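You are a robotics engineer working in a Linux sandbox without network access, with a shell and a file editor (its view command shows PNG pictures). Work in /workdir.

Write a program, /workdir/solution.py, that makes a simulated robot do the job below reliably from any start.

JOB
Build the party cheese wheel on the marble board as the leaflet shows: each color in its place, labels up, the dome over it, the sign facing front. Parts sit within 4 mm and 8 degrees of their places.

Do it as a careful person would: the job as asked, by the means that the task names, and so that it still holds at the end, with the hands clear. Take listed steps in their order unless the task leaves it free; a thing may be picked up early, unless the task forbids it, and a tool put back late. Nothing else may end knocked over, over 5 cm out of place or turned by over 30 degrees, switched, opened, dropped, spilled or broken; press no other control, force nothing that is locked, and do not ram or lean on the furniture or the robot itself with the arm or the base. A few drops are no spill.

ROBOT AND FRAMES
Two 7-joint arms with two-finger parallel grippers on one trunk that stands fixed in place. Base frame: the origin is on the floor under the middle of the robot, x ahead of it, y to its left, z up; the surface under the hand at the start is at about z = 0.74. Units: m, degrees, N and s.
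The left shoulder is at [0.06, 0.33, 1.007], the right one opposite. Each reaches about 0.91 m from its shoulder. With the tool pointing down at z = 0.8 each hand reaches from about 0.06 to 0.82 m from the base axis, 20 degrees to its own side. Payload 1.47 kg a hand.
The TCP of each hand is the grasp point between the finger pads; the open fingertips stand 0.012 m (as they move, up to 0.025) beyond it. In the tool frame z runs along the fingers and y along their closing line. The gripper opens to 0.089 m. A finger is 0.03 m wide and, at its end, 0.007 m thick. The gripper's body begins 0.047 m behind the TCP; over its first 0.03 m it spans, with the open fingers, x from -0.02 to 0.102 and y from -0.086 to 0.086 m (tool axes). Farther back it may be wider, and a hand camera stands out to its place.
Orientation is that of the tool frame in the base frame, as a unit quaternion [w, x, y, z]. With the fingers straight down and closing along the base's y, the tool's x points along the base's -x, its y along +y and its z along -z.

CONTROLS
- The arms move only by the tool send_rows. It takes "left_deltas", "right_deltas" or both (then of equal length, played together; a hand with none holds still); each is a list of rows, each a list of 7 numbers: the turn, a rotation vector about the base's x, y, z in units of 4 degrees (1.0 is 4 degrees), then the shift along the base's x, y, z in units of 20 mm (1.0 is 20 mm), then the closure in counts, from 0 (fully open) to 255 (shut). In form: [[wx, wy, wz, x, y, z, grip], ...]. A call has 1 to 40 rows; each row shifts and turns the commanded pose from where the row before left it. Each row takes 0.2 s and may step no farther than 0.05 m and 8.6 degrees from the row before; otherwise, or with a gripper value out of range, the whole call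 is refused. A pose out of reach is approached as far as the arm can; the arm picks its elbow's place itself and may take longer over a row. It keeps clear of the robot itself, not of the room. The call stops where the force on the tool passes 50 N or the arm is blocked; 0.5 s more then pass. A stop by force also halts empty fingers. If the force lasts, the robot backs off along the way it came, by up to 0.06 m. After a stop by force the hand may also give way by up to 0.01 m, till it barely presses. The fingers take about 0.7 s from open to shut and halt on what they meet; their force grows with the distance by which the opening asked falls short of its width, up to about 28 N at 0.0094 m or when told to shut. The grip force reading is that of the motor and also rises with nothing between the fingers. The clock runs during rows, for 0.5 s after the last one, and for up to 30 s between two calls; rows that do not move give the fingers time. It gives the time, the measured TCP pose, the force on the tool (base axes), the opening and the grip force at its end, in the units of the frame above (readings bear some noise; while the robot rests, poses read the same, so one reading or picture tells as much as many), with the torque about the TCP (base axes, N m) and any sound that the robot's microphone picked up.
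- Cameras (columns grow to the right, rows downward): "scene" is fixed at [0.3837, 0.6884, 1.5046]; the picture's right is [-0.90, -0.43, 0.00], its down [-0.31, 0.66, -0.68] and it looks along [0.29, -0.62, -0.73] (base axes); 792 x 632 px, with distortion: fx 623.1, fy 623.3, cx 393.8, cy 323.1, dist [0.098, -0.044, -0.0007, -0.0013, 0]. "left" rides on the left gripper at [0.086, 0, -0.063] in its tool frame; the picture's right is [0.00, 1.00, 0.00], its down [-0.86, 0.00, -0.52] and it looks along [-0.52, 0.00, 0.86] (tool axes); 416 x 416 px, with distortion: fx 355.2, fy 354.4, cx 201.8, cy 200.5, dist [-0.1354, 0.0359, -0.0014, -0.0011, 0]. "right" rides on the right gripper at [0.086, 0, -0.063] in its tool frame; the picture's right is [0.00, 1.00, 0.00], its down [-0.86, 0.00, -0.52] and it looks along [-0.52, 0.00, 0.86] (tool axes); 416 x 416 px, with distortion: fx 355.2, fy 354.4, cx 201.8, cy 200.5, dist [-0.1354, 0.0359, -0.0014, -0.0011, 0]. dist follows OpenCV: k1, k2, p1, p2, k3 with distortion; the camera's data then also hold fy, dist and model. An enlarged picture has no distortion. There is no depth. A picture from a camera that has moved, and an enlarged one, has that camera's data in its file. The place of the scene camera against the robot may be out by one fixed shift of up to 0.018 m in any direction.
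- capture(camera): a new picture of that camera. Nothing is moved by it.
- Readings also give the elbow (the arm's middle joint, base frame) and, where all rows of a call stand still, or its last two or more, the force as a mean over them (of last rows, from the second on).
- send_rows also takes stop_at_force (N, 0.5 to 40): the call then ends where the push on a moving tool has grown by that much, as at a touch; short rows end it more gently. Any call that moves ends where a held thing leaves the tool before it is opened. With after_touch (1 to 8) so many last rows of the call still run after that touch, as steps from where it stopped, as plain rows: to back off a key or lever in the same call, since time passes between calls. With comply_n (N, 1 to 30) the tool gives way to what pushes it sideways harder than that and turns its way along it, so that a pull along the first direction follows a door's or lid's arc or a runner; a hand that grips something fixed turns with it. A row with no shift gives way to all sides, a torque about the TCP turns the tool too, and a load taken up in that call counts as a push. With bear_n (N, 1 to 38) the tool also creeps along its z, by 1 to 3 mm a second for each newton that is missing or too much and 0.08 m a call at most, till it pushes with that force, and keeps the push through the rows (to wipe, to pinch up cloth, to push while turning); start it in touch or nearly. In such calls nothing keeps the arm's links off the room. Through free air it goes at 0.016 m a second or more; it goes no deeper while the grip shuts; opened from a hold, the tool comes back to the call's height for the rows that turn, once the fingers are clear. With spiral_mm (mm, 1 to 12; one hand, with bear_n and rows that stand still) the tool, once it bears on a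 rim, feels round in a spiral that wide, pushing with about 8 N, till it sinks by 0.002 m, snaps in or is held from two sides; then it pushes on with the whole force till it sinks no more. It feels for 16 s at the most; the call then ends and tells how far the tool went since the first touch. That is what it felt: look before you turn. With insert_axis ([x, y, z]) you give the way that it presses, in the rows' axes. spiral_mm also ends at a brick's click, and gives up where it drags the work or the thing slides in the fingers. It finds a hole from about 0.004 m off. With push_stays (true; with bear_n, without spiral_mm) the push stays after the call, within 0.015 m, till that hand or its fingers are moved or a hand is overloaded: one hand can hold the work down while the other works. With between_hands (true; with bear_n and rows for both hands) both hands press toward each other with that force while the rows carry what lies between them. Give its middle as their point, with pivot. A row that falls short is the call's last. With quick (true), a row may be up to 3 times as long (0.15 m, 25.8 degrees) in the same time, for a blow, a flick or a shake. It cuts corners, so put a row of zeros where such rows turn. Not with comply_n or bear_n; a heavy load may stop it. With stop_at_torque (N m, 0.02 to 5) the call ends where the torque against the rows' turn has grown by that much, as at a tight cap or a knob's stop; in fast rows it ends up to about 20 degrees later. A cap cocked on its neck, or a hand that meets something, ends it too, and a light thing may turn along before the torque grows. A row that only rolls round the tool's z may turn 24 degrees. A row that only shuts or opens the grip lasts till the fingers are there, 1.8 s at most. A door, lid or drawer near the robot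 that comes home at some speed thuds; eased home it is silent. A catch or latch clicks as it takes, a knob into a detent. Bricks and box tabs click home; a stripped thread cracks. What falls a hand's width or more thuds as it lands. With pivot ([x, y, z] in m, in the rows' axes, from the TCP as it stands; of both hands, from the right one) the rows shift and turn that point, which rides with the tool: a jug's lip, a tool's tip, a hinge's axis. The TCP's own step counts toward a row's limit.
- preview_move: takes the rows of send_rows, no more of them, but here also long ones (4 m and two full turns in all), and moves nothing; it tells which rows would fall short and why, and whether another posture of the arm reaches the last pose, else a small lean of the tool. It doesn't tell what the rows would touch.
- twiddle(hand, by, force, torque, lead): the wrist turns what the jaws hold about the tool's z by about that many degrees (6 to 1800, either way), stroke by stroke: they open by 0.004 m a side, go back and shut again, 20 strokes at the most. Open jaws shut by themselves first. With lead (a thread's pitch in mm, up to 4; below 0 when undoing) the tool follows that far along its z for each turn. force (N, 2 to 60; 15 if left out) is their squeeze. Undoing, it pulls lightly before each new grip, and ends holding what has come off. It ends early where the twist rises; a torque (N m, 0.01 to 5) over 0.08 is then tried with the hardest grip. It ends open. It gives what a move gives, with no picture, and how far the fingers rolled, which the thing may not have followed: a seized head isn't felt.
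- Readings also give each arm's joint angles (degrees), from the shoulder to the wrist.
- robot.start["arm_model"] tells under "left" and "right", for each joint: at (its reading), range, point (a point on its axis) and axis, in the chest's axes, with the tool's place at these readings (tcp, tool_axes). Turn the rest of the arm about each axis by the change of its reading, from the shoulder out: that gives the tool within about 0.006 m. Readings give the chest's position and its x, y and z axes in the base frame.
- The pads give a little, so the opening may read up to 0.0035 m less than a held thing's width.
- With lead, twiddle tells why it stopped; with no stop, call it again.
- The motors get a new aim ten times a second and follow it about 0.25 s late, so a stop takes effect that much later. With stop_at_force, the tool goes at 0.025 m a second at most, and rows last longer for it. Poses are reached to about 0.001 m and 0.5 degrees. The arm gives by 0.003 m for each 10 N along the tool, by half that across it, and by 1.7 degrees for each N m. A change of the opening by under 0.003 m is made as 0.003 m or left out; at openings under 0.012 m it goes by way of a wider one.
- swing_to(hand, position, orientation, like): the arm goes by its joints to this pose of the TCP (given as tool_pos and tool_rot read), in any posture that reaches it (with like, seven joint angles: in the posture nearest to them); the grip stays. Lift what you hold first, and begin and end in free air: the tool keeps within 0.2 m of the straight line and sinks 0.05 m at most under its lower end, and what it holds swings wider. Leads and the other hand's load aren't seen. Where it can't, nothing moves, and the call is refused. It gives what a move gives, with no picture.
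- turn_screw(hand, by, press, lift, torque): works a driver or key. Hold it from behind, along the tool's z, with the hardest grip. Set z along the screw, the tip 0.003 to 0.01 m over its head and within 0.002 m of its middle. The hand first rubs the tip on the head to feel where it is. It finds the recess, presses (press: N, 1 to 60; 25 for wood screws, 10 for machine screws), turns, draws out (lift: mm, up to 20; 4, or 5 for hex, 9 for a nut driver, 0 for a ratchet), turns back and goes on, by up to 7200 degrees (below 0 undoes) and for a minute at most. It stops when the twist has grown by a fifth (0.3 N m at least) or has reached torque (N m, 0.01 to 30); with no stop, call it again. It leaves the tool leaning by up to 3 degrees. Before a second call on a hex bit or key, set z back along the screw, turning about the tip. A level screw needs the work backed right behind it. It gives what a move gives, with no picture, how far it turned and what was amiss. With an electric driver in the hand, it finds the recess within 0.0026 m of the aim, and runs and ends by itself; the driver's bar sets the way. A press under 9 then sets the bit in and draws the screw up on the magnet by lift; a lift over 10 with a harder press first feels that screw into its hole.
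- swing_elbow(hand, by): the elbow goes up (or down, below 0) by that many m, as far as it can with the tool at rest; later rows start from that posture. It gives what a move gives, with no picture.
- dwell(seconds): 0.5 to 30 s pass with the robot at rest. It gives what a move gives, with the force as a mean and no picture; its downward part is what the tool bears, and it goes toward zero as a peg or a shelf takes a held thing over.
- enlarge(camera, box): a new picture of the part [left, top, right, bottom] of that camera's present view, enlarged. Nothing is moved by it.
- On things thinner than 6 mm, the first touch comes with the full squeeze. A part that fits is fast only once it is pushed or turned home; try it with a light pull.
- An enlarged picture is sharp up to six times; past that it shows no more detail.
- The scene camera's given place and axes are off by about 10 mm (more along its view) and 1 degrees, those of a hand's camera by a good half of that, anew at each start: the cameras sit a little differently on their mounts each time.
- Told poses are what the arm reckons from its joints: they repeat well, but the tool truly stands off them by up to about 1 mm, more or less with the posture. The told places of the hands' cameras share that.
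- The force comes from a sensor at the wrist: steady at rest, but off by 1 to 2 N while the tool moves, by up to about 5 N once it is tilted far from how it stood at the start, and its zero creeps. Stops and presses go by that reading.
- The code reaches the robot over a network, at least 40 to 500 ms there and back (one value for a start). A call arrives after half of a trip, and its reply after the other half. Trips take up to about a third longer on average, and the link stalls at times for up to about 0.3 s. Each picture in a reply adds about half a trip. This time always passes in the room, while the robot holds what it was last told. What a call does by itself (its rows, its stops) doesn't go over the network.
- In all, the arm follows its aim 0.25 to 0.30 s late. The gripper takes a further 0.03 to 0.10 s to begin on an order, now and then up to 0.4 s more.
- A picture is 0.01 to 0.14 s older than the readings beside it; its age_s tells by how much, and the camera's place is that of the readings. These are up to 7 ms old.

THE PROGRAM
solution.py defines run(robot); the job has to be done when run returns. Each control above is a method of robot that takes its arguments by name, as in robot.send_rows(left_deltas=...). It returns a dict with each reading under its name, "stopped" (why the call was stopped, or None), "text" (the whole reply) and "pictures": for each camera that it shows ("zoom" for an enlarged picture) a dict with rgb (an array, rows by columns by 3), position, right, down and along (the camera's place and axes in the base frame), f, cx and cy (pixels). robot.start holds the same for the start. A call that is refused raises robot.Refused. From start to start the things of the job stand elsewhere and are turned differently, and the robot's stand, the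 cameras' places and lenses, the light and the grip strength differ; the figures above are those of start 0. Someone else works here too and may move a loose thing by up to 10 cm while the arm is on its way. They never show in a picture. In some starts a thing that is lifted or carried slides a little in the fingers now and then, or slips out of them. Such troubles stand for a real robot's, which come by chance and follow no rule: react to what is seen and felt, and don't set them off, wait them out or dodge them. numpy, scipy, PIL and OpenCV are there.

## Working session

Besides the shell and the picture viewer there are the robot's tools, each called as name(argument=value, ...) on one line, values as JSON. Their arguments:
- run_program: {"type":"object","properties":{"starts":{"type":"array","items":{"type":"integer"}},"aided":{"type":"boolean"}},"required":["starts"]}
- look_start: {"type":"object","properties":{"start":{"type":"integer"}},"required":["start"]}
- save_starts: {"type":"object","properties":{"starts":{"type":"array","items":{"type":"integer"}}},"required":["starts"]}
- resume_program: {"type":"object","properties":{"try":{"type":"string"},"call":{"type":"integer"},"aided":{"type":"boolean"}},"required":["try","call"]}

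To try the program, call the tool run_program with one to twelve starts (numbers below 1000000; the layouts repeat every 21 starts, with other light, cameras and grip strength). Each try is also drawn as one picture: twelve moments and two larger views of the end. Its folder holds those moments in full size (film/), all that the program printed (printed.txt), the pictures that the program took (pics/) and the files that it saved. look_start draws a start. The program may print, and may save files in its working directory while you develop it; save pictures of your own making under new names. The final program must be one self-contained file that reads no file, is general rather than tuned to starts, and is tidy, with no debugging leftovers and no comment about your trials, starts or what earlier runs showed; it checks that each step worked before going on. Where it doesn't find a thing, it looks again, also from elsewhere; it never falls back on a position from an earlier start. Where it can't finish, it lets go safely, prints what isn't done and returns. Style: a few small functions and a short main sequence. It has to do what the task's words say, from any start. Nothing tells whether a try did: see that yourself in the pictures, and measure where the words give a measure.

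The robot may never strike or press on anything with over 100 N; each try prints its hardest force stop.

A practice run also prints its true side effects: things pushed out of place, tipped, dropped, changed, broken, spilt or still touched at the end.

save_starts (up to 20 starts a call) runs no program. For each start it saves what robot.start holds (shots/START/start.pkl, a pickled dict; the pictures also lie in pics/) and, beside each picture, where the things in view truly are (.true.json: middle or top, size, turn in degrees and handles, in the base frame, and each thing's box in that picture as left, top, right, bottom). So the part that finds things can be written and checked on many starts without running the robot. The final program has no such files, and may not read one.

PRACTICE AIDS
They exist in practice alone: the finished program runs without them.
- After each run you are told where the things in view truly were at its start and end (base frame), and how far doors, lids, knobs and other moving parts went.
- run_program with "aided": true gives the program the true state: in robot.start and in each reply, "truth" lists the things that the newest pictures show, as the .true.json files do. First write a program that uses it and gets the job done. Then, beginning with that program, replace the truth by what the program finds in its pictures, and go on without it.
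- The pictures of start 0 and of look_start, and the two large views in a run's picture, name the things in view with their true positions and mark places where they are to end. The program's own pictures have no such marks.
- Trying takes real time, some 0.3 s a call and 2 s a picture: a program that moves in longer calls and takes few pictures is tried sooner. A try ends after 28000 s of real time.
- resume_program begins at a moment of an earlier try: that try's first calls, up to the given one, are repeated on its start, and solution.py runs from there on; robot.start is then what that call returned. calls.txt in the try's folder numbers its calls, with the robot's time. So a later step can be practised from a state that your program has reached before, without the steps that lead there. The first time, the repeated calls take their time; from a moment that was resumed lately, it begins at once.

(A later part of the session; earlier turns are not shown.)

```bash
cd /workdir; cat src/3_arm.py src/4_bench.py
```

```text
# ---------------------------------------------------------------- arms

DOWN = frame(turn=(0, 180, 0))
CAMERA = frame((0.0862, 0, -0.0632), (0, -31.1, 0)) @ level(yaw=90)
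SHOULDER = {"left": np.array([0.06, 0.33, 1.007]), "right": np.array([0.06, -0.33, 1.007])}
UPPER_ARM, FOREARM, WRIST_OFFSET, TOOL_LENGTH = 0.2977, 0.3512, 0.076, 0.247
REACH = 0.638
OPEN = 0.089
HOME_POSTURE = (-15, -5, 0, 115, 0, 75, -15)


def fingertip(opening):
    """How far the fingertips stand beyond the TCP."""
    return np.interp(opening, [0, 0.03, 0.051, 0.061, OPEN], [0.0246, 0.025, 0.0228, 0.0207, 0.012])


class Gripper:
    """The hand at one opening: the shape that its camera sees, and points with the room they need."""
    made = {}

    def __init__(self, opening):
        half, tip = opening / 2, fingertip(opening)
        pad = np.vstack([box([-0.015, 0.015], [half, half + 0.007], [tip - 0.04, tip - 0.003]),
                         box([-0.012, 0.012], [half, half + 0.007], [tip])])
        back = box([-0.011, 0.011], [half + 0.002, half + 0.0135], [tip - 0.048, tip - 0.01])
        link = np.vstack([box([-0.016, 0.016], [half, half + 0.02], [tip - 0.04]), box([-0.016, 0.016], [0.01], [-0.06]),
                          box([-0.012, 0.012], [0.052 + 0.77 * half], [-0.053 - 0.35 * half])])
        fingers = [solid * [1, side, 1] for solid in (pad, back, link) for side in (1, -1)]
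        body = [box([-0.024, 0.024], [-0.052, 0.052], [-0.15, -0.05]), box([0.066, 0.106], [-0.016, 0.016], [-0.11, -0.062]),
                box([-0.056, -0.024], [-0.02, 0.02], [-0.128, -0.088]), box([-0.04, 0.04], [-0.04, 0.04], [-0.29, -0.15])]
        self.shape = Shape(fingers, unseen=body, pitch=0.02)
        parts = [(fingers[:4], 0.004, 0.0), (fingers[4:], 0.012, 0.003), (body, 0.012, 0.01)]
        points = [sample_edges([e for solid in solids for e in hull_edges(solid)], pitch)[0] for solids, pitch, _ in parts]
        self.points = np.vstack(points)
        self.room = np.repeat([room for _, _, room in parts], [len(p) for p in points])

    @classmethod
    def at(cls, opening):
        key = int(round(1000 * min(max(opening, 0), OPEN)))
        if key not in cls.made:
            cls.made[key] = cls(key / 1000)
        return cls.made[key]


def wrist(hand, poses):
    """Where tool poses put the wrist, from the shoulder, and how far they twist the last joint."""
    x, z = poses[..., :3, 0], poses[..., :3, 2]
    flange = poses[..., :3, 3] - TOOL_LENGTH * z - SHOULDER[hand]
    out = unit(flange - (flange * z).sum(-1, keepdims=True) * z)
    return flange - WRIST_OFFSET * out, np.degrees(np.arctan2((np.cross(out, x) * z).sum(-1), (out * x).sum(-1)))


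def wrist_bend(hand, poses):
    """With the elbow high: how far the fingers bend down from the forearm, and how far sideways."""
    place, fingers = wrist(hand, poses)[0], poses[..., :3, 2]
    stretch, outward = norm(place, axis=-1), unit(place * [1, 1, 0])
    forearm = np.arccos(place[..., 2] / stretch) + np.arccos(((FOREARM ** 2 + stretch ** 2 - UPPER_ARM ** 2) / (2 * FOREARM * stretch)).clip(-1, 1))
    bend = np.arctan2((fingers * outward).sum(-1), fingers[..., 2]) % (2 * np.pi) - forearm
    return np.degrees(bend) - 12.7, np.degrees(np.arcsin(np.cross(outward, fingers)[..., 2].clip(-1, 1)))


def strain(hand, poses):
    """How awkward tool poses are for an arm; infinite where it should not go."""
    (place, twist), (bend, skew) = wrist(hand, poses), wrist_bend(hand, poses)
    stretch, across = norm(place, axis=-1), norm(place[..., :2], axis=-1)
    able = (stretch < REACH) & (across > 0.15) & (place[..., 0] > 0.03) & (np.abs(twist) < 160) & (poses[..., 2, 2] < -0.4) & (bend > -20)
    excess = [(stretch - 0.57) / 0.05, (np.abs(twist) - 120) / 30, (0.25 - across) / 0.08, (15 - bend) / 30, (np.abs(skew) - 20) / 30]
    return np.where(able, (np.clip(excess, 0, None) ** 2).sum(0), np.inf)


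def backed_off(poses, distance):
    """Tool poses drawn back as straight upward as the fingers' closing line allows."""
    closing, result = poses[..., :3, 1], poses.copy()
    result[..., :3, 3] += distance * unit(UP - closing * closing[..., 2:])
    return result


def drawn_in(hand, pose):
    """The pose, shifted level by as little as brings it comfortably into reach."""
    for _ in range(40):
        place, _ = wrist(hand, pose)
        sign = int(norm(place[:2]) < 0.14) - int(norm(place) > REACH)
        if not sign:
            break
        pose = moved(pose, 0.005 * sign * unit(place * [1, 1, 0]))
    return pose


def line(hand, start, end):
    """Poses on the way from start to end, turning the way round that the wrist allows."""
    yaw = wrap(heading(end) - heading(start))
    tilt = turn_between(start, level(yaw=-yaw) @ end)
    ways = []
    for spin in (yaw, yaw - np.copysign(360, yaw)):
        count = int(max(gap(start, end)[0] / 0.015, np.hypot(spin, 1.5 * norm(tilt)) / 7) + 0.999)
        way = [level(*(start[:3, 3] + t * (end - start)[:3, 3]), spin * t) @ frame(turn=tilt * t) @ moved(start, -start[:3, 3])
               for t in np.linspace(0, 1, count + 1)]
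        if np.abs(np.diff(wrist(hand, np.array(way))[1])).max(initial=0) < 180:
            return way[1:]
        ways.append(way[1:])
    return ways[0]


class Arm:
    """One arm, its gripper and its camera. The grip is the tool's pose in the load's frame; the source is where the load stood."""

    def __init__(self, robot, hand):
        self.robot, self.hand, self.state = robot, hand, robot.start
        self.closure = 0.0
        self.load = self.grip = self.width = self.source = None
        self.mount = np.eye(4)
        self.model = {key: np.array(value) for key, value in robot.start["arm_model"][hand].items()}
        self.home = level(0.42, 1.4 * SHOULDER[hand][1], 1.06, 180) @ DOWN

    @property
    def pose(self):
        w, x, y, z = self.state[self.hand + "_tool_rot"]
        return frame(self.state[self.hand + "_tool_pos"], Rotation.from_quat([x, y, z, w]).as_rotvec(degrees=True))

    @property
    def opening(self):
        return self.state[self.hand + "_width"]

    @property
    def holds(self):
        return self.load is not None and self.opening > self.width - 0.006

    @property
    def flipped(self):
        _, _, upper_arm, _, forearm, bend, _ = self.state[self.hand + "_joint angles"]
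        return abs(upper_arm) > 75 or abs(forearm) > 130 or bend < -25

    def linkage(self, joints):
        """The tool's pose at these joint angles, and how a degree of each joint shifts and turns it."""
        pose, lines = level(*self.state["chest position"]), []
        for point, axis, angle in zip(self.model["point"], self.model["axis"], joints - self.model["at"]):
            lines.append((apply(pose, point), pose[:3, :3] @ axis))
            pose = pose @ frame(point, axis * angle) @ level(*-point)
        tool = pose @ frame(self.model["tcp"], Rotation.from_matrix(self.model["tool_axes"].T).as_rotvec(degrees=True))
        points, axes = np.swapaxes(lines, 0, 1)
        return tool, np.hstack([np.radians(np.cross(axes, tool[:3, 3] - points)), axes]).T

    def postures(self, poses, joints=None):
        """Joint angles that pass smoothly through the poses, eased toward a high elbow and away from the limits."""
        exact, steady, eased = np.repeat([1e5, 300], 3), np.array([1, 1, 1, 1, 0.5, 0.5, 0.1]), np.array([0, 0, 0.45, 0, 0.4, 0, 0])
        joints = np.array(self.state[self.hand + "_joint angles"] if joints is None else joints, float)
        for count, pose in enumerate(poses):
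            last, ease = joints, eased * (count > 0)
            for _ in range(4):
                tool, slopes = self.linkage(joints)
                excess = joints - joints.clip(*(self.model["range"] + [10, -10]).T)
                rows = np.vstack([slopes * exact[:, None], np.diag(steady), np.diag(ease), np.diag(3.0 * (excess != 0))])
                wanted = np.r_[np.r_[(pose - tool)[:3, 3], turn_between(tool, pose)] * exact, (last - joints) * steady, -joints * ease, -3 * excess]
                step = np.linalg.lstsq(rows, wanted, rcond=None)[0]
                joints = joints + step / max(1, norm(step) / 20)
            yield joints

    def send(self, steps, **options):
        """Play steps of (turn, shift); tell whether they ran to their end."""
        rows = [[*map(float, np.r_[turn] / 4), *map(float, np.r_[shift] / 0.02), self.closure] for turn, shift in steps]
        self.state = self.robot.send_rows(**{self.hand + "_deltas": rows}, **options)
        return not self.state["stopped"]

    def rest(self, rows=2, **options):
        return self.send([(np.zeros(3), np.zeros(3))] * rows, **options)

    def set_opening(self, opening):
        self.closure = float(np.clip(255 * (1 - opening / OPEN), 0, 255))
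        self.rest(1)

    def shift_to(self, pose, step=0.012, **options):
        """A short, straight move; tell whether it ran to its end."""
        start = self.pose
        distance, angle = gap(start, pose)
        count = min(int(max(distance / step, angle / 6)) + 1, 38)
        piece = turn_between(start, pose) / count, (pose - start)[:3, 3] / count
        return self.send([piece] * count + [(np.zeros(3), np.zeros(3))] * 2, **options)

    def aim(self, pose, point):
        """Shift to a pose, and then finely, till a point that rides on the tool is where that pose puts it."""
        arrived = self.shift_to(pose)
        for _ in range(2):
            error = apply(pose, point) - apply(self.pose, point)
            if arrived and norm(error[:2]) > 0.0004:
                arrived = self.shift_to(moved(self.pose, 0.6 * error))
        if not arrived or gap(self.pose, pose)[0] > 0.004:
            raise Trouble("the hand did not get there")

    def feel_to(self, pose):
        """A slow move that ends at a touch; tell whether there was none."""
        return self.shift_to(pose, 0.005, stop_at_force=5)

    def lower(self, depth):
        return self.feel_to(moved(self.pose, -depth * UP))

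    def rise(self, height):
        if not self.shift_to(moved(self.pose, height * UP)):
            raise Trouble("the hand was stopped as it rose")

    def swing(self, pose, posture):
        """Go to a pose by the joints, or straight where that is refused."""
        x, y, z, w = Rotation.from_matrix(pose[:3, :3]).as_quat().tolist()
        try:
            self.state = self.robot.swing_to(hand=self.hand, position=pose[:3, 3].tolist(), orientation=[w, x, y, z], like=posture.tolist())
        except self.robot.Refused:
            self.shift_to(pose, 0.03)
        if self.state["stopped"]:
            raise Trouble("the arm was stopped on its way")

    def unfold(self):
        """Swing, high above the table, into the posture that all later ones grow from."""
        self.rise(max(0.0, 1.02 - self.pose[2, 3]))
        self.swing(self.home, list(self.postures([self.home] * 8, HOME_POSTURE))[-1])

    def picture(self, target=None, radius=0.0):
        """What the camera sees, enlarged to the given radius round a target if there is one."""
        left = top = 0.0
        side = 416.0
        if target is not None:
            local = apply(inv(self.pose @ CAMERA @ self.mount), target)
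            lens = self.robot.start["pictures"][self.hand]
            ray, depth = local[:2] / max(local[2], 0.03), max(local[2], 0.03)
            middle = lens["f"] * ray / (1 - lens["dist"][0] * ray @ ray) + [lens["cx"], lens["cy"]]
            side = np.clip(2 * lens["f"] * radius / depth, 70, 416)
            left, top = np.clip(middle - side / 2, 0, 416 - side)
        reply = self.robot.enlarge(camera=self.hand, box=[int(v) for v in (left, top, left + side, top + side)])
        return View(reply["pictures"]["zoom"], self.pose @ CAMERA, self.mount, [(Gripper.at(self.opening).shape, self.pose)])


def viewpoints(hand, target, distance, slants=range(0, 60, 8), bearing=0, rolls=range(-180, 180, 15)):
    """Tool poses in reach whose camera faces the target: slant by slant, and the easiest roll first."""
    x, y = (target - SHOULDER[hand])[:2]
    for slant in slants:
        aim = level(*target, np.degrees(np.arctan2(y, x)) + bearing) @ frame(turn=(0, -slant, 0))
        poses = np.array([aim @ level(yaw=180 + roll) @ DOWN @ level(z=-distance, yaw=90) @ inv(CAMERA) for roll in rolls])
        costs = strain(hand, poses)
        yield from (poses[k] for k in np.argsort(costs + poses[:, 2, 2]) if costs[k] < 2)


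# ---------------------------------------------------------------- the table and the ways over it

@dataclass(eq=False)
class Thing:
    name: str
    shape: Shape
    pose: np.ndarray
    tints: list = field(default_factory=list)
    checked: bool = False

    @property
    def middle(self):
        return apply(self.pose, self.shape.middle)

    @property
    def upright(self):
        return self.pose[2, 2] > 0.95


class Bench:
    """The arms, the things that are known to be on the table, and the tool poses at which something went wrong."""

    def __init__(self, robot):
        self.arms = [Arm(robot, "left"), Arm(robot, "right")]
        self.things = []
        self.last_seen = {}
        self.mishaps = []

    def get(self, name):
        return next((thing for thing in self.things if thing.name == name), None)

    def forget(self, *things):
        self.last_seen.update({thing.name: thing.middle for thing in things if thing})
        self.things = [thing for thing in self.things if thing not in things]

    def nearest_arm(self, point):
        return self.arms[int(point[1] < 0)]

    def screened(self, view, but=None):
        """The view, with all known things but one as blocks to its sight."""
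        view.screens[1:] = [(thing.shape, thing.pose) for thing in self.things if thing is not but]
        return view

    def clearance(self, tool, opening, load=None, grip=None):
        """The room round the hand at a tool pose, leaving out the load; with a grip, also round the load."""
        hand = Gripper.at(opening)
        points, room = apply(tool, hand.points), hand.room
        if grip is not None:
            points = np.vstack([points, apply(tool @ inv(grip), load.shape.skin)])
            room = np.r_[room, np.zeros(len(load.shape.skin))]
        gaps = [(points[:, 2] - TABLE - room).min()]
        for thing in self.things:
            if thing is not load and norm(points - thing.middle, axis=1).min() < thing.shape.span + 0.05:
                gaps.append((thing.shape.distance(thing.pose, points) - room).min())
                gaps.append(hand.shape.distance(tool, apply(thing.pose, thing.shape.skin)).min())
        return min(gaps)

    def is_clear(self, arm, tool):
        return self.clearance(tool, arm.opening, arm.load, arm.grip) > 0.012

    def way(self, arm, goal):
        """The lowest clear way to a tool pose on which the wrist does not flip: up, across and down."""
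        start, far = arm.pose, len(line(arm.hand, arm.pose, goal)) > 4
        lowest = TABLE + 0.16 if far and not arm.load else min(start[2, 3], goal[2, 3])
        for height in np.arange(lowest, 1.2, 0.015):
            ends = [moved(pose, UP * max(0, height - pose[2, 3])) for pose in (start, goal)]
            across = [ends[0], *(drawn_in(arm.hand, pose) for pose in line(arm.hand, *ends))]
            flips = far and height < 1.05 and wrist_bend(arm.hand, np.array(across))[0].min() < 12
            if not flips and all(self.is_clear(arm, pose) for pose in across[1:-1]):
                return [start, *line(arm.hand, start, ends[0]), *across[1:], *line(arm.hand, across[-1], goal)]
        raise Trouble("there is no clear way for the arm")

    def keeps_to(self, arm, poses, postures):
        """Whether one swing from the first posture to the last stays near the poses and clear of things."""
        marks = np.array([[0, 0, 0.03], [0.1, 0, -0.06], [0, 0, -0.15]])
        tools = [arm.linkage(joints)[0] for joints in np.linspace(postures[0], postures[-1], len(poses))]
        strays = [norm(apply(tool, marks) - apply(pose, marks), axis=1).max() for tool, pose in zip(tools, poses)]
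        return max(strays) < 0.035 and all(stray < 0.003 or self.clearance(tool, arm.opening, arm.load, arm.grip) > 0.008 + stray / 4
                                           for tool, stray in zip(tools, strays))

    def travel(self, arm, goal):
        """Take an arm to a tool pose in as few swings as are safe. With a load they are short, and so slow."""
        if arm.flipped and not arm.load:
            arm.unfold()
        poses = self.way(arm, goal)
        postures, at = list(arm.postures(poses)), 0
        while at < len(poses) - 1:
            ends = range(min(at + (10 if arm.load else 30), len(poses) - 1), at + 1, -1)
            at = next((end for end in ends if self.keeps_to(arm, poses[at:end + 1], postures[at:end + 1])), at + 1)
            arm.swing(poses[at], postures[at])
        arm.rest()
        if gap(arm.pose, goal)[0] > 0.01:
            raise Trouble("the arm fell short")

    def park(self, arm):
        if gap(arm.pose, arm.home)[0] > 0.02:
            self.travel(arm, arm.home)

    def go(self, arm, goal):
        """Take an arm to a tool pose, with the other one out of its way."""
        self.park(self.arms[1 - self.arms.index(arm)])
        self.travel(arm, goal)

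    def face(self, arm, target, distance, **how):
        """Aim the camera at the target; tell whether there was a pose for that."""
        for pose in viewpoints(arm.hand, target, distance, **how):
            if self.clearance(pose, arm.opening) > 0.03:
                self.go(arm, pose)
                return True
        return False

    def look_round(self, target, radius, bearings=(0, 70, -70, 180)):
        """Slanting pictures of a place from those sides that the nearer arm can reach."""
        arm = self.nearest_arm(target)
        return [arm.picture(target, radius) for bearing in bearings
                if self.face(arm, target, 0.28, bearing=bearing, slants=(32, 40, 24, 48))]

    def overlook(self, arm, x, y):
        """A picture from high above a place."""
        bearing = np.degrees(np.arctan2(y - SHOULDER[arm.hand][1], x - SHOULDER[arm.hand][0]))
        self.go(arm, drawn_in(arm.hand, level(x, y, TABLE + 0.44, 180 + bearing) @ DOWN @ level(yaw=90) @ inv(CAMERA)))
        return arm.picture()
```

```bash
cd /workdir; cat src/5_survey.py src/6_plan.py
```

```text
# ---------------------------------------------------------------- finding things

# The cheeses in the leaflet's order: the pocket's angle from the socket, and the top's colour against the label's.
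CHEESES = {"swiss": (45, (0.76, 0.58, 0.07)), "pepper": (0, (0.02, 0.02, 0.02)), "cheddar": (-45, (0.72, 0.21, 0.02)),
           "sage": (-90, (0.11, 0.25, 0.08)), "brie": (-135, (0.78, 0.78, 0.8)), "edam": (180, (0.53, 0.01, 0.02)),
           "smoked": (135, (0.21, 0.07, 0.02)), "wine": (90, (0.1, 0.02, 0.11))}
PARTS = {**dict.fromkeys(CHEESES, WEDGE), "jar": JAR, "dome": DOME, "post": POST, "sign": SIGN}
LOOKOUTS = [(0.74, 0.34), (0.44, 0.32), (0.44, 0), (0.74, 0), (0.74, -0.32), (0.44, -0.3),
            (0.6, -0.46), (0.84, -0.45), (0.58, -0.16), (0.58, 0.17), (0.6, 0.5), (0.84, 0.47)]
CALIBRATION_VIEWS = [dict(distance=0.31, slants=(32, 40, 24), bearing=55), dict(distance=0.34, rolls=[-90]), dict(distance=0.28, rolls=[0]),
                     dict(distance=0.34, rolls=[90]), dict(distance=0.31, slants=(32, 40, 24), bearing=-55)]
JAR_LABEL = 134
LABEL = box(np.linspace(0.0075, 0.016, 7), np.linspace(-0.014, 0.014, 15), [0.044])


def turned_over(shape, pose, axis):
    return pose @ frame(shape.middle, 180 * np.eye(3)[axis]) @ level(*-shape.middle)


def lying(shape, down):
    """The pose in which a shape rests on the table with this direction of its own pointing down."""
    axis = np.cross(down, -UP) if abs(down[2]) < 1 else np.array([1.0, 0, 0])
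    pose = frame(turn=unit(axis) * np.degrees(np.arccos(-unit(np.array(down, float))[2])))
    return moved(pose, UP * (TABLE - apply(pose, shape.corners)[:, 2].min()))


RESTS = {shape: [lying(shape, down) for down in downs] for shape, downs in {
    WEDGE: [(0, 0, -1), (-0.383, 0.924, 0), (-0.383, -0.924, 0), (1, 0, 0), (-1, 0, 0)],
    JAR: [(0, 0, -1), (1, 0, 0)], DOME: [(0, 0, -1)], BLOCK: [(0, 0, -1)],
    POST: [(0, 0, -1), (1, 0, 0), (0, 0.997, -0.08)], SIGN: [(1, 0, 0), (-1, 0, 0)]}.items()}


def seats(bench, name):
    """The poses in which a part is in its place."""
    board = bench.get("board").pose
    if name in CHEESES:
        return [board @ level(yaw=CHEESES[name][0]) @ level(WEDGE_RADIUS, 0, 0.02)]
    if name == "jar":
        return [board @ level(z=0.02, yaw=180)]
    if name == "dome":
        return [board @ level(z=0.02, yaw=yaw) for yaw in range(0, 360, 15)]
    if name == "post":
        return [board @ level(SOCKET, 0, 0.024, yaw) for yaw in (0, 180)]
    post = bench.get("post").pose
    return [post @ SIGN_IN_POST @ level(yaw=0 if post[:3, 0] @ board[:3, 0] > 0 else 180)]


def in_place(bench, name):
    thing = bench.get(name)
    if not thing or name == "sign" and not in_place(bench, "post"):
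        return False
    return any(distance < 0.0035 and angle < 7.6 for distance, angle in (gap(thing.pose, seat) for seat in seats(bench, name)))


def seated(bench):
    return [bench.get(name) for name in PARTS if in_place(bench, name)]


def sight_board(view, poses, reach):
    """The board's score and pose in the picture of a camera that may be well off its told place."""
    sight = unit(view.eye - poses[0][:3, 3])
    _, pose = search(view, BOARD, [moved(pose, depth * sight) for depth in (0, -0.012, 0.012) for pose in poses], reach, ANY_WAY)
    fits = [fit([view], BOARD, fit([view], BOARD, moved(pose, depth * sight), ANY_WAY, window), ANY_WAY, 0.002)
            for depth, window in ((0, 0.004), (0, 0.012), (-0.01, 0.012), (0.01, 0.012))]
    return best_of([view], BOARD, fits)


def find_board(bench, arm):
    for x, y in ((0.62, -0.04), (0.55, 0.1), (0.55, -0.2), (0.45, 0)):
        view = bench.overlook(arm, x, y)
        for pixel, _ in itertools.islice(blobs(view), 4):
            score, pose = sight_board(view, spun(BOARD, level(z=TABLE), view.ground(pixel[None], TABLE + 0.02)[0], 36), 0.045)
            if score > 0.65:
                return level(*pose[:2, 3], TABLE, heading(pose))
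    raise GiveUp("the board was not found")


def find_leaflet(bench, arm):
    """The leaflet stands behind the board."""
    behind = [bench.get("board").pose @ level(0.215, 0, 0, yaw) for yaw in range(-12, 13, 3)]
    for distance in (0.55, 0.62, 0.48):
        if bench.face(arm, apply(behind[4], LEAFLET.middle * [0.6, 0, 0.6]), distance, slants=range(32, 60, 8)):
            score, pose = search(arm.picture(), LEAFLET, behind, 0.06)
            note("leaflet", score, pose)
            if score > 0.5:
                bench.things.append(Thing("leaflet", LEAFLET, pose))
                return
    raise GiveUp("the leaflet was not found")


def calibrate(bench, arm):
    """Find how the camera sits on the hand, from views of the board from several sides; tell whether they agree."""
    board, marks, sightings = bench.get("board"), BOARD.skin[::5], []
    for how in CALIBRATION_VIEWS:
        if bench.face(arm, board.middle, **how):
            view = arm.picture(board.middle, 0.18)
            score, pose = sight_board(view, [board.pose @ level(yaw=yaw) for yaw in (0, -2, 2)], 0.036)
            note("sighting", score, pose)
            if score > 0.75:
                sightings.append((view.told, apply(inv(view.pose) @ pose, marks)))

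    def misfit(values):
        mount, place, slips = frame(values[:3], values[3:6]), level(*values[6:8], TABLE, values[8]), values[9:].reshape(-1, 6)
        pairs = [(apply(inv(told @ frame(slip[:3] * 0.0004, slip[3:] * 0.05) @ mount) @ place, marks), seen)
                 for (told, seen), slip in zip(sightings, slips)]
        angles = np.array([a[:, :2] / a[:, 2:] - b[:, :2] / b[:, 2:] for a, b in pairs])
        return np.r_[angles.ravel() / 0.002, values[:3] / 0.008, values[3:6] / 0.5, values[9:]]

    if len(sightings) < 4:
        return False
    guess = np.r_[np.zeros(6), board.pose[:2, 3], heading(board.pose), np.zeros(6 * len(sightings))]
    result = least_squares(misfit, guess, x_scale="jac")
    note("mount", arm.hand, len(sightings), result.x[:9], result.fun.std(), result.x[9:].std())
    if result.fun.std() > 0.8:
        return False
    arm.mount, board.pose = frame(result.x[:3], result.x[3:6]), level(*result.x[6:8], TABLE, result.x[8])
    return True


def get_ready(bench):
    """Find the board and the leaflet, and calibrate both cameras."""
    for arm in bench.arms:
        arm.unfold()
    bench.things.append(Thing("board", BOARD, find_board(bench, bench.arms[1]), checked=True))
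    for arm in bench.arms[::-1]:
        if not calibrate(bench, arm):
            bench.get("board").pose = find_board(bench, arm)
            if not calibrate(bench, arm):
                raise GiveUp(f"the {arm.hand} camera could not be calibrated")
    find_leaflet(bench, bench.arms[0])


def note_tint(view, wedge):
    """Keep the colour of a wedge's top, in linear light and against the white of its label."""
    top = box(np.linspace(-0.02, 0.003, 10), np.linspace(-1, 1, 9), [0.044])
    top[:, 1] *= 0.0157 + 0.41 * top[:, 0]
    top, label = colours(view, wedge.pose, top), colours(view, wedge.pose, LABEL)
    if len(top) > 50 and len(label) > 60 and unit(view.eye - wedge.middle) @ wedge.pose[:3, 2] > 0.4:
        wedge.tints.append((top[np.argsort(top.sum(1))[6:22]].mean(0) / label[np.argsort(-label.sum(1))[:25]].mean(0)) ** 2.2)


def name_wedges(bench):
    """Give the free names to the unchecked wedges whose colours suit them best. Shade darkens a colour, sheen adds white."""
    wedges = [thing for thing in bench.things if thing.shape is WEDGE and not thing.checked]
    names = [name for name in CHEESES if not any(thing.checked and thing.name == name for thing in bench.things)]
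    shades = np.linspace(0.3, 1.2, 19)[:, None]
    misfits = np.full((len(wedges), len(names)), 0.1)
    for misfit, wedge in zip(misfits, wedges):
        wedge.name = "wedge"
        if wedge.tints and names:
            excess = np.array(wedge.tints)[:, None, None] - shades[..., None] * [CHEESES[name][1] for name in names]
            sheen = excess.mean(3).clip(0)
            misfit[:] = (norm(excess - sheen[..., None], axis=3) + 0.12 * sheen + 0.05 * np.abs(np.log(shades))).min(1).mean(0)
    for row, column in zip(*linear_sum_assignment(misfits)):
        if misfits[row, column] < misfits[row].min() + 0.07:
            wedges[row].name = names[column]


def turn_wedge(view, wedge):
    """A wedge has the same outline either way up; its top is the side with writing on it."""
    sight = unit(view.eye - wedge.middle) @ wedge.pose[:3, 2]
    poses = [wedge.pose, turned_over(WEDGE, wedge.pose, 0)][::1 if sight > 0 else -1]
    label = colours(view, poses[0], LABEL).sum(1)
    note("label", sight, len(label), np.percentile(label, [8, 90]) if len(label) else 0)
    if abs(sight) > 0.25 and len(label) > 90:
        wedge.pose = poses[int(np.percentile(label, 8) > 0.82 * np.percentile(label, 90))]


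def turn_sign(view, sign):
    """Make the sign's x point away from its written side. The blank line in the writing lies above the middle."""
    sight = unit(view.eye - sign.middle) @ sign.pose[:3, 0]
    face = apply(sign.pose, box([0.0015 * np.sign(sight)], np.linspace(-0.028, 0.028, 40), np.linspace(0.017, 0.041, 13)))
    if abs(sight) > 0.2 and view.sees(face).mean() > 0.95:
        red = view.at(view.rgb, view.project(face))[:, 0].reshape(40, 13)
        ink = (red < 0.75 * np.percentile(red, 85, axis=0)).mean(0)
        note("ink", sight, ink)
        if (ink.mean() > 0.05) != (sight < 0):
            sign.pose = turned_over(SIGN, sign.pose, 2)
        if ink[-3:].mean() > ink[:3].mean() + 0.1:
            sign.pose = turned_over(SIGN, sign.pose, 0)


def turn_lying_jar(view, jar):
    """The lid is lighter than the foot."""
    lid, foot = (colours(view, jar.pose, np.vstack([toward(view, jar.pose) * 0.022 + z * UP for z in zs])) for zs in
                 (np.linspace(0.055, 0.06, 10), np.linspace(0.004, 0.009, 10)))
    note("lid", lid.mean(0), foot.mean(0))
    if not jar.upright and len(lid) and len(foot) and np.ptp(np.median(foot, axis=0)) > np.ptp(np.median(lid, axis=0)):
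        jar.pose = turned_over(JAR, jar.pose, 0)


def toward(view, pose):
    """The direction to the camera, in a thing's own x and y."""
    return unit(apply(inv(pose), view.eye) * [1, 1, 0])


def turn_the_right_way(view, thing):
    """Choose, among the poses that give a thing the same outline, the one that its colours show."""
    if thing.shape is WEDGE:
        turn_wedge(view, thing)
        note_tint(view, thing)
    elif thing.shape is SIGN:
        turn_sign(view, thing)
    elif thing.shape is JAR and not thing.upright:
        turn_lying_jar(view, thing)


def turn_jar_by_its_label(views, jar):
    """Make the upright jar's x point to the middle of its label, which is lighter than its lid."""
    angles, outward = np.arange(-180, 180, 2), arc(1, 0, steps=180)[:-1]
    lid = min(np.median(colours(view, jar.pose, arc(0.012, 0.064))[:, 1]) for view in views)
    votes = np.zeros(len(angles))
    for view in views:
        middle = fit([view], JAR, jar.pose, ON_TABLE)[:3, 3]
        band = middle + 0.0222 * outward + np.linspace(0.029, 0.043, 8)[:, None, None] * UP
        facing = (unit((view.eye - band[0]) * [1, 1, 0]) * outward).sum(1)
        shade = np.percentile(view.at(view.rgb, view.project(band))[..., 1], 80, axis=0)
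        votes += (facing - 0.3).clip(0) * view.sees(band[0]) * view.sees(band[-1]) * (shade / lid - 1.15).clip(-0.3, 0.3)
    match = np.clip(JAR_LABEL / 2 - np.abs(wrap(angles[:, None] - angles)), -4, 4) @ np.tanh(votes / 0.03)
    jar.pose = level(*jar.pose[:3, 3], angles[match.argmax()])
    note("jar label", len(views), jar.pose)


def inspect(bench, thing):
    """Look at a thing from several sides, to see just how it lies."""
    shape = thing.shape
    views = [bench.screened(view, thing) for view in bench.look_round(thing.middle, shape.radius + 0.02)]
    guesses = [thing.pose]
    if not thing.upright:
        guesses += [sight_resting(view, shape, rest, thing.middle)[1] for view in views[:2] for rest in RESTS[shape]]
    (score, pose), (tilted_score, tilted) = (best_of(views, shape, [fit(views, shape, guess, slack) for guess in guesses])
                                             for slack in (ON_TABLE, ANY_WAY))
    note("inspect", thing, len(views), score, tilted_score, pose, tilted)
    if max(score, tilted_score) < 0.45:
        lose(bench, thing)
    thing.pose = tilted if tilted_score > score + 0.05 else pose
    for view in views:
        turn_the_right_way(view, thing)
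    if shape is JAR and thing.upright:
        turn_jar_by_its_label(views, thing)


def lacking(bench):
    names = {thing.name for thing in bench.things}
    return [name for name in PARTS if name not in names]


def is_known(bench, view, pixel):
    """Whether the pixel shows the fingers or a known thing."""
    point = view.ground(pixel[None], TABLE + 0.001)
    fingers, tool = view.screens[0]
    bodies = [(fingers.opaque, tool)] + [(thing.shape.bulk, thing.pose) for thing in bench.things]
    return any(hidden(apply(inv(pose), point), apply(inv(pose), view.eye), solids, 0.004)[0] for solids, pose in bodies)


def sight_resting(view, shape, rest, point):
    """The score and pose of a shape that rests in a given way, in line with a point."""
    middle = view.ground(view.project(point)[None], apply(rest, shape.middle)[2])[0]
    poses = spun(shape, rest, middle, 1 if shape in (JAR, DOME) and abs(rest[2, 2]) > 0.9 else 24)
    return search(view, shape, poses, min(0.012 + 0.4 * shape.radius, 0.045), on_table=True)


def identify(view, point, fallen):
    """The shape that best explains what a picture shows in line with a point: score, pose and shape."""
    ways = [(shape, rest) for shape, rests in RESTS.items() for rest in (rests if fallen else rests[:shape is not SIGN])]
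    return max(((*sight_resting(view, shape, rest, point), shape) for shape, rest in ways), key=lambda found: found[0])


def take_in(bench, view, shape, pose):
    """Add a thing that has been found, in place of an older sighting of it."""
    name = {WEDGE: "wedge", BLOCK: "block"}.get(shape) or next(name for name in PARTS if PARTS[name] is shape)
    thing = Thing(name, shape, pose)
    bench.forget(bench.get(name) if shape is not WEDGE else None)
    bench.things.append(thing)
    turn_the_right_way(view, thing)


def look_in_holder(bench, name, pose):
    """Add a part if it is seen at a pose in which something would hold it."""
    shape, middle = PARTS[name], apply(pose, PARTS[name].middle)
    arm = bench.nearest_arm(middle)
    if bench.face(arm, middle, 0.25, slants=(32, 24, 40, 16, 48)):
        view = bench.screened(arm.picture(middle, shape.radius + 0.02))
        score, pose = refit(view, shape, pose, SEATED)
        note("in holder", name, score, pose)
        if score > 0.62:
            take_in(bench, view, shape, pose)
            name_wedges(bench)


def scan(bench, x, y, fallen):
    """Look down on a place, and closer at whatever is new there."""
    arm = bench.nearest_arm((x, y))
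    view = bench.overlook(arm, x, y)
    for pixel, thickness in itertools.islice(blobs(view), 80):
        if thickness > 0.008 and (np.abs(pixel - view.size / 2) < 0.45 * view.size).all() and not is_known(bench, view, pixel):
            point = view.ground(pixel[None], TABLE + 0.03)[0]
            score, pose, shape = identify(view, point, fallen)
            if score > 0.4:
                close = bench.screened(arm.picture(apply(pose, shape.middle), max(0.09, shape.radius + 0.025)))
                score, pose, shape = identify(close, apply(pose, shape.middle), fallen)
                note("identified", point, thickness, score, shape, pose)
                if score > 0.6:
                    take_in(bench, close, shape, pose)
    for thing in bench.things:
        if thing.shape is WEDGE and not thing.checked and rate(bench.screened(view, thing), WEDGE, thing.pose)[0] > 0.5:
            note_tint(view, thing)
    name_wedges(bench)
    block = bench.get("block")
    if block and not bench.get("sign") and norm(block.middle[:2] - [x, y]) < 0.25:
        look_in_holder(bench, "sign", block.pose @ SIGN_IN_BLOCK)


def survey(bench):
    """Look over the whole table, and from further places for what is still lacking."""
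    for count, (x, y) in enumerate(LOOKOUTS):
        if count < 6 or lacking(bench):
            scan(bench, x, y + bench.get("board").pose[1, 3], fallen=False)


def look_for(bench, name):
    """Look for a lost part, however it may lie, beginning where it was last seen."""
    board, seat = bench.get("board"), seats(bench, name)[0]
    near = bench.last_seen.get(name, board.middle)[:2]
    if norm(near - seat[:2, 3]) < 0.03:
        look_in_holder(bench, name, seat)
    places = [(x, y + board.pose[1, 3]) for x, y in LOOKOUTS]
    for x, y in [near, *sorted(places, key=lambda place: norm(place - near))]:
        if not bench.get(name):
            scan(bench, x, y, fallen=True)
    if not bench.get(name):
        raise GiveUp(f"the {name} was not found")


def lose(bench, thing):
    block = bench.get("block")
    bench.forget(thing, block if block and thing.shape is SIGN and norm(block.middle - thing.middle) < 0.05 else None)
    raise Trouble("it is no longer where it was")


def refit(view, shape, pose, slack):
    """The score and pose of a shape that is known to be near a pose. An upright sign may lean in its slot."""
    if shape is SIGN and pose[2, 2] > 0.95:
        return search(view, SIGN, [pose @ frame(turn=(0, lean, 0)) for lean in (0, -3, 3)], 0.006, IN_SLOT, axes=pose)
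    middle = apply(pose, shape.middle)
    score, found = search(view, shape, [level(*middle, yaw) @ moved(pose, -middle) for yaw in (0, -12, 12)], 0.012, slack)
    round_thing = shape in (JAR, DOME) and pose[2, 2] > 0.95
    return score, found @ level(yaw=round_thing * (heading(pose) - heading(found)))


def locate(bench, arm, thing, slack=ON_TABLE, margin=-1.0):
    """Measure a thing anew from where the hand is, and return the picture. It has moved if that fits better by the margin."""
    view = bench.screened(arm.picture(thing.middle, thing.shape.radius + 0.02), thing)
    score, pose = refit(view, thing.shape, thing.pose, slack)
    note("locate", thing, score, pose)
    if score < 0.45:
        lose(bench, thing)
    if score > rate(view, thing.shape, thing.pose)[0] + margin:
        thing.pose = pose
    return view


# ---------------------------------------------------------------- choosing a grip

SPARE = 0.012
HOVER = 0.055


def pinches(shape, headings, width, heights, axes=np.eye(4), asides=(0,), leans=range(-180, 180, 15), cost=0.0):
    """Grips on a line of contact that runs up the given axes: the tool's pose in the shape's frame, the width and a cost."""
    tip, hand = fingertip(width), Gripper.at(width + SPARE).shape
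    contact = apply(axes, box([0], [0], np.linspace(*heights, 40)))
    anchors = np.linspace(heights[0] + 0.004, heights[1] - 0.004, round(np.ptp(heights) / 0.008) + 1)
    for lean, z, aside in itertools.product(leans, anchors, asides):
        tilted = DOWN @ frame(turn=(0, lean, 0)) @ level(aside, 0, 0.006 - tip)
        poses = [axes @ level(0, 0, z, yaw) @ tilted for yaw in headings]
        x, _, along = apply(inv(poses[0]), contact).T
        covered = np.ptp(heights) * ((np.abs(x) < 0.0135) & (along < tip - 0.001) & (along > tip - 0.035)).mean()
        if covered > 0.007 and hand.distance(poses[0], shape.skin).min() > 0.003:
            yield from ((pose, width, cost + 0.6 * max(0.02 / covered - 1, 0) + 0.2 * (aside / 0.009) ** 2) for pose in poses)


@functools.cache
def grips_for(shape):
    """The grips on a shape. Those off its middle keep the fingertips off the table when it lies on its side."""
    asides, slants = (0, -0.0045, 0.0045, -0.009, 0.009), [lean for lean in range(-150, 151, 15) if abs(lean) >= 30]
    if shape is WEDGE:
        grips = [*pinches(WEDGE, (90, -90), 0.052, (0.002, 0.042), asides=asides),
                 *pinches(WEDGE, (0, 180), 0.044, (-0.008, 0.016), frame((0, 0, 0.022), (0, 90, 0)) @ level(yaw=90), cost=1.0)]
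        for side in (1, -1):
            grips += pinches(WEDGE, (22.5 * side, 180 + 22.5 * side), 0.053, (0.002, 0.042), level(0.0105, -0.0043 * side),
                             leans=range(-45, 46, 15), cost=1.5)
            grips += pinches(WEDGE, (90, -90), 0.052, (0.01, 0.034), level(y=0.004 * side), asides[-2:], slants, cost=3.0)
    elif shape is JAR:
        grips = pinches(JAR, range(0, 360, 15), 0.044, (0.002, 0.0625))
    elif shape is DOME:
        grips = pinches(DOME, range(0, 360, 15), 0.03, (0.092, 0.107), leans=range(-30, 46, 15))
    elif shape is POST:
        grips = [*pinches(POST, (0, 180), 0.032, (0.1, 0.1155)), *pinches(POST, (90, -90), 0.012, (0.085, 0.1155), cost=1.0)]
        for side in (1, -1):
            grips += pinches(POST, (0, 180), 0.032, (0.1, 0.1155), level(0.002 * side), asides, slants, cost=2.0)
    else:
        grips = [*pinches(SIGN, (0, 180), 0.07, (0, 0.058)), *pinches(SIGN, (90, -90), 0.003, (0, 0.058), cost=2.0)]
        for side in (1, -1):
            grips += pinches(SIGN, (0, 180), 0.07, (0.014, 0.044), level(0.006 * side), (0, -0.009, 0.009), slants, cost=3.0)
    return tuple(np.array(column) for column in zip(*grips))


def reach_costs(bench, shape, pose):
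    """What each grip on a shape at this pose costs each arm, heeding the table but no other thing."""
    grips, widths, costs = grips_for(shape)
    tools = pose @ grips
    lowest = tools[:, 2, 3].copy()
    for width in np.unique(widths):
        lowest[widths == width] += (tools[widths == width, 2, :3] @ Gripper.at(width).shape.corners.T).min(1)
    lean = np.degrees(np.arcsin(tools[:, 2, 0].clip(-1, 1)))
    costs = np.where(lowest > TABLE + 0.0005, costs / 2 + ((lean - 15) / 40) ** 2, np.inf)
    for mishap in bench.mishaps:
        costs += 3 * (norm(tools[:, :3, 3] - mishap[:3, 3], axis=1) < 0.015) * (np.einsum("nij,ij->n", tools[:, :3, :3], mishap[:3, :3]) > 2.95)
    return np.concatenate([costs + np.maximum(strain(arm.hand, tools), strain(arm.hand, backed_off(tools, HOVER)))
                           for arm in bench.arms])


def hand_room(bench, thing, tool, width):
    """The least room round the hand as it grips or lets go of a thing at a tool pose, and as it comes or leaves."""
    room = np.inf
    for height, opening in ((0, width), (0, width + SPARE), (0.02, width + SPARE), (HOVER, width + SPARE)):
        if room > 0.0006:
            room = min(room, bench.clearance(backed_off(tool, height), opening, thing))
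    return room


def early_release(bench, thing, tool, width):
    """How far above a tool pose the fingers have to stop, so as not to touch the neighbours."""
    if hand_room(bench, thing, moved(tool, 0.007 * UP), width) <= 0.0006:
        return np.inf
    return next(height for height in np.linspace(0, 0.007, 8) if hand_room(bench, thing, moved(tool, height * UP), width) > 0.0006)


def crowding(bench, thing, tool, width, seating=False):
    """The cost of other things being near to the hand at a tool pose. A wedge may be left to slide the last bit into its pocket."""
    room = hand_room(bench, thing, tool, width)
    if room > 0.0006:
        return max(0.0, 1 - room / 0.008) ** 2
    return 1 + (early_release(bench, thing, tool, width) / 0.004) ** 2 if seating and thing.shape is WEDGE else np.inf


def free_spots(bench, thing):
    """Places on the table with room to put a thing down: near to it, between the arms and before each."""
    spots = box(np.arange(0.4, 0.75, 0.02), np.arange(-0.4, 0.41, 0.02), [TABLE + 0.02])
    room = np.min([np.minimum(other.shape.distance(other.pose, spots), other.shape.distance(other.pose, spots - 0.015 * UP))
                   for other in bench.things if other is not thing], axis=0)
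    worth = np.minimum(room - thing.shape.radius, 0.04) * 6
    return [spots[np.argmax(worth - norm(spots[:, :2] - near, axis=1))] for near in (thing.middle[:2], (0.45, 0), (0.5, 0.22), (0.5, -0.22))]


def stopovers(bench, thing, rests):
    poses = [pose for spot in free_spots(bench, thing) for rest in rests for pose in spun(thing.shape, rest, spot, 12)]
    holders = [(bench.get("block"), SIGN_IN_BLOCK), (bench.get("post"), SIGN_IN_POST)] if thing.shape is SIGN else []
    return poses + [holder.pose @ slot @ level(yaw=yaw) for holder, slot in holders if holder for yaw in (0, 180)]


def cheapest(costs, goals):
    """The cheapest chain of moves from pose 0 to one of the goals, as (from, to, column), and its cost."""
    ahead = np.where(np.isin(np.arange(len(costs)), goals), 0.0, np.inf)
    moves = {}
    for _ in range(3 if len(costs) > len(goals) + 1 else 1):
        arrivals = costs + ahead[:, None]
        totals = costs + arrivals.min(0) + 4
        for start in np.flatnonzero(totals.min(1) < ahead):
            column = totals[start].argmin()
            ahead[start], moves[start] = totals[start, column], (start, arrivals[:, column].argmin(), column)
    chain = [moves[0]] if 0 in moves else []
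    while chain and chain[-1][1] in moves:
        chain.append(moves[chain[-1][1]])
    return chain, ahead[0]


def plan(bench, thing, goals):
    """The first move toward one of the goals, by way of the table if need be: arm, grip, width and where to."""
    grips, widths, _ = grips_for(thing.shape)
    stops = stopovers(bench, thing, RESTS[thing.shape][:1 if thing.upright else 3])
    for poses, limit in (([thing.pose, *goals], 10), ([thing.pose, *goals, *stops], np.inf)):
        costs, checked = np.array([reach_costs(bench, thing.shape, pose) for pose in poses]), set()
        while True:
            chain, total = cheapest(costs, range(1, len(goals) + 1))
            if not total < limit:
                break
            unchecked = {(at, column % len(grips)) for *ends, column in chain for at in ends} - checked
            if not unchecked:
                arm, index = divmod(chain[0][2], len(grips))
                note("plan", thing, bench.arms[arm].hand, len(chain), total, len(checked), widths[index], thing.pose @ grips[index], poses[chain[0][1]])
                return bench.arms[arm], grips[index], widths[index], poses[chain[0][1]]
            for at, index in unchecked:
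                costs[at, index::len(grips)] += crowding(bench, thing, poses[at] @ grips[index], widths[index], 0 < at <= len(goals))
            checked |= unchecked
    raise NoGrip("no grip takes it there")
```

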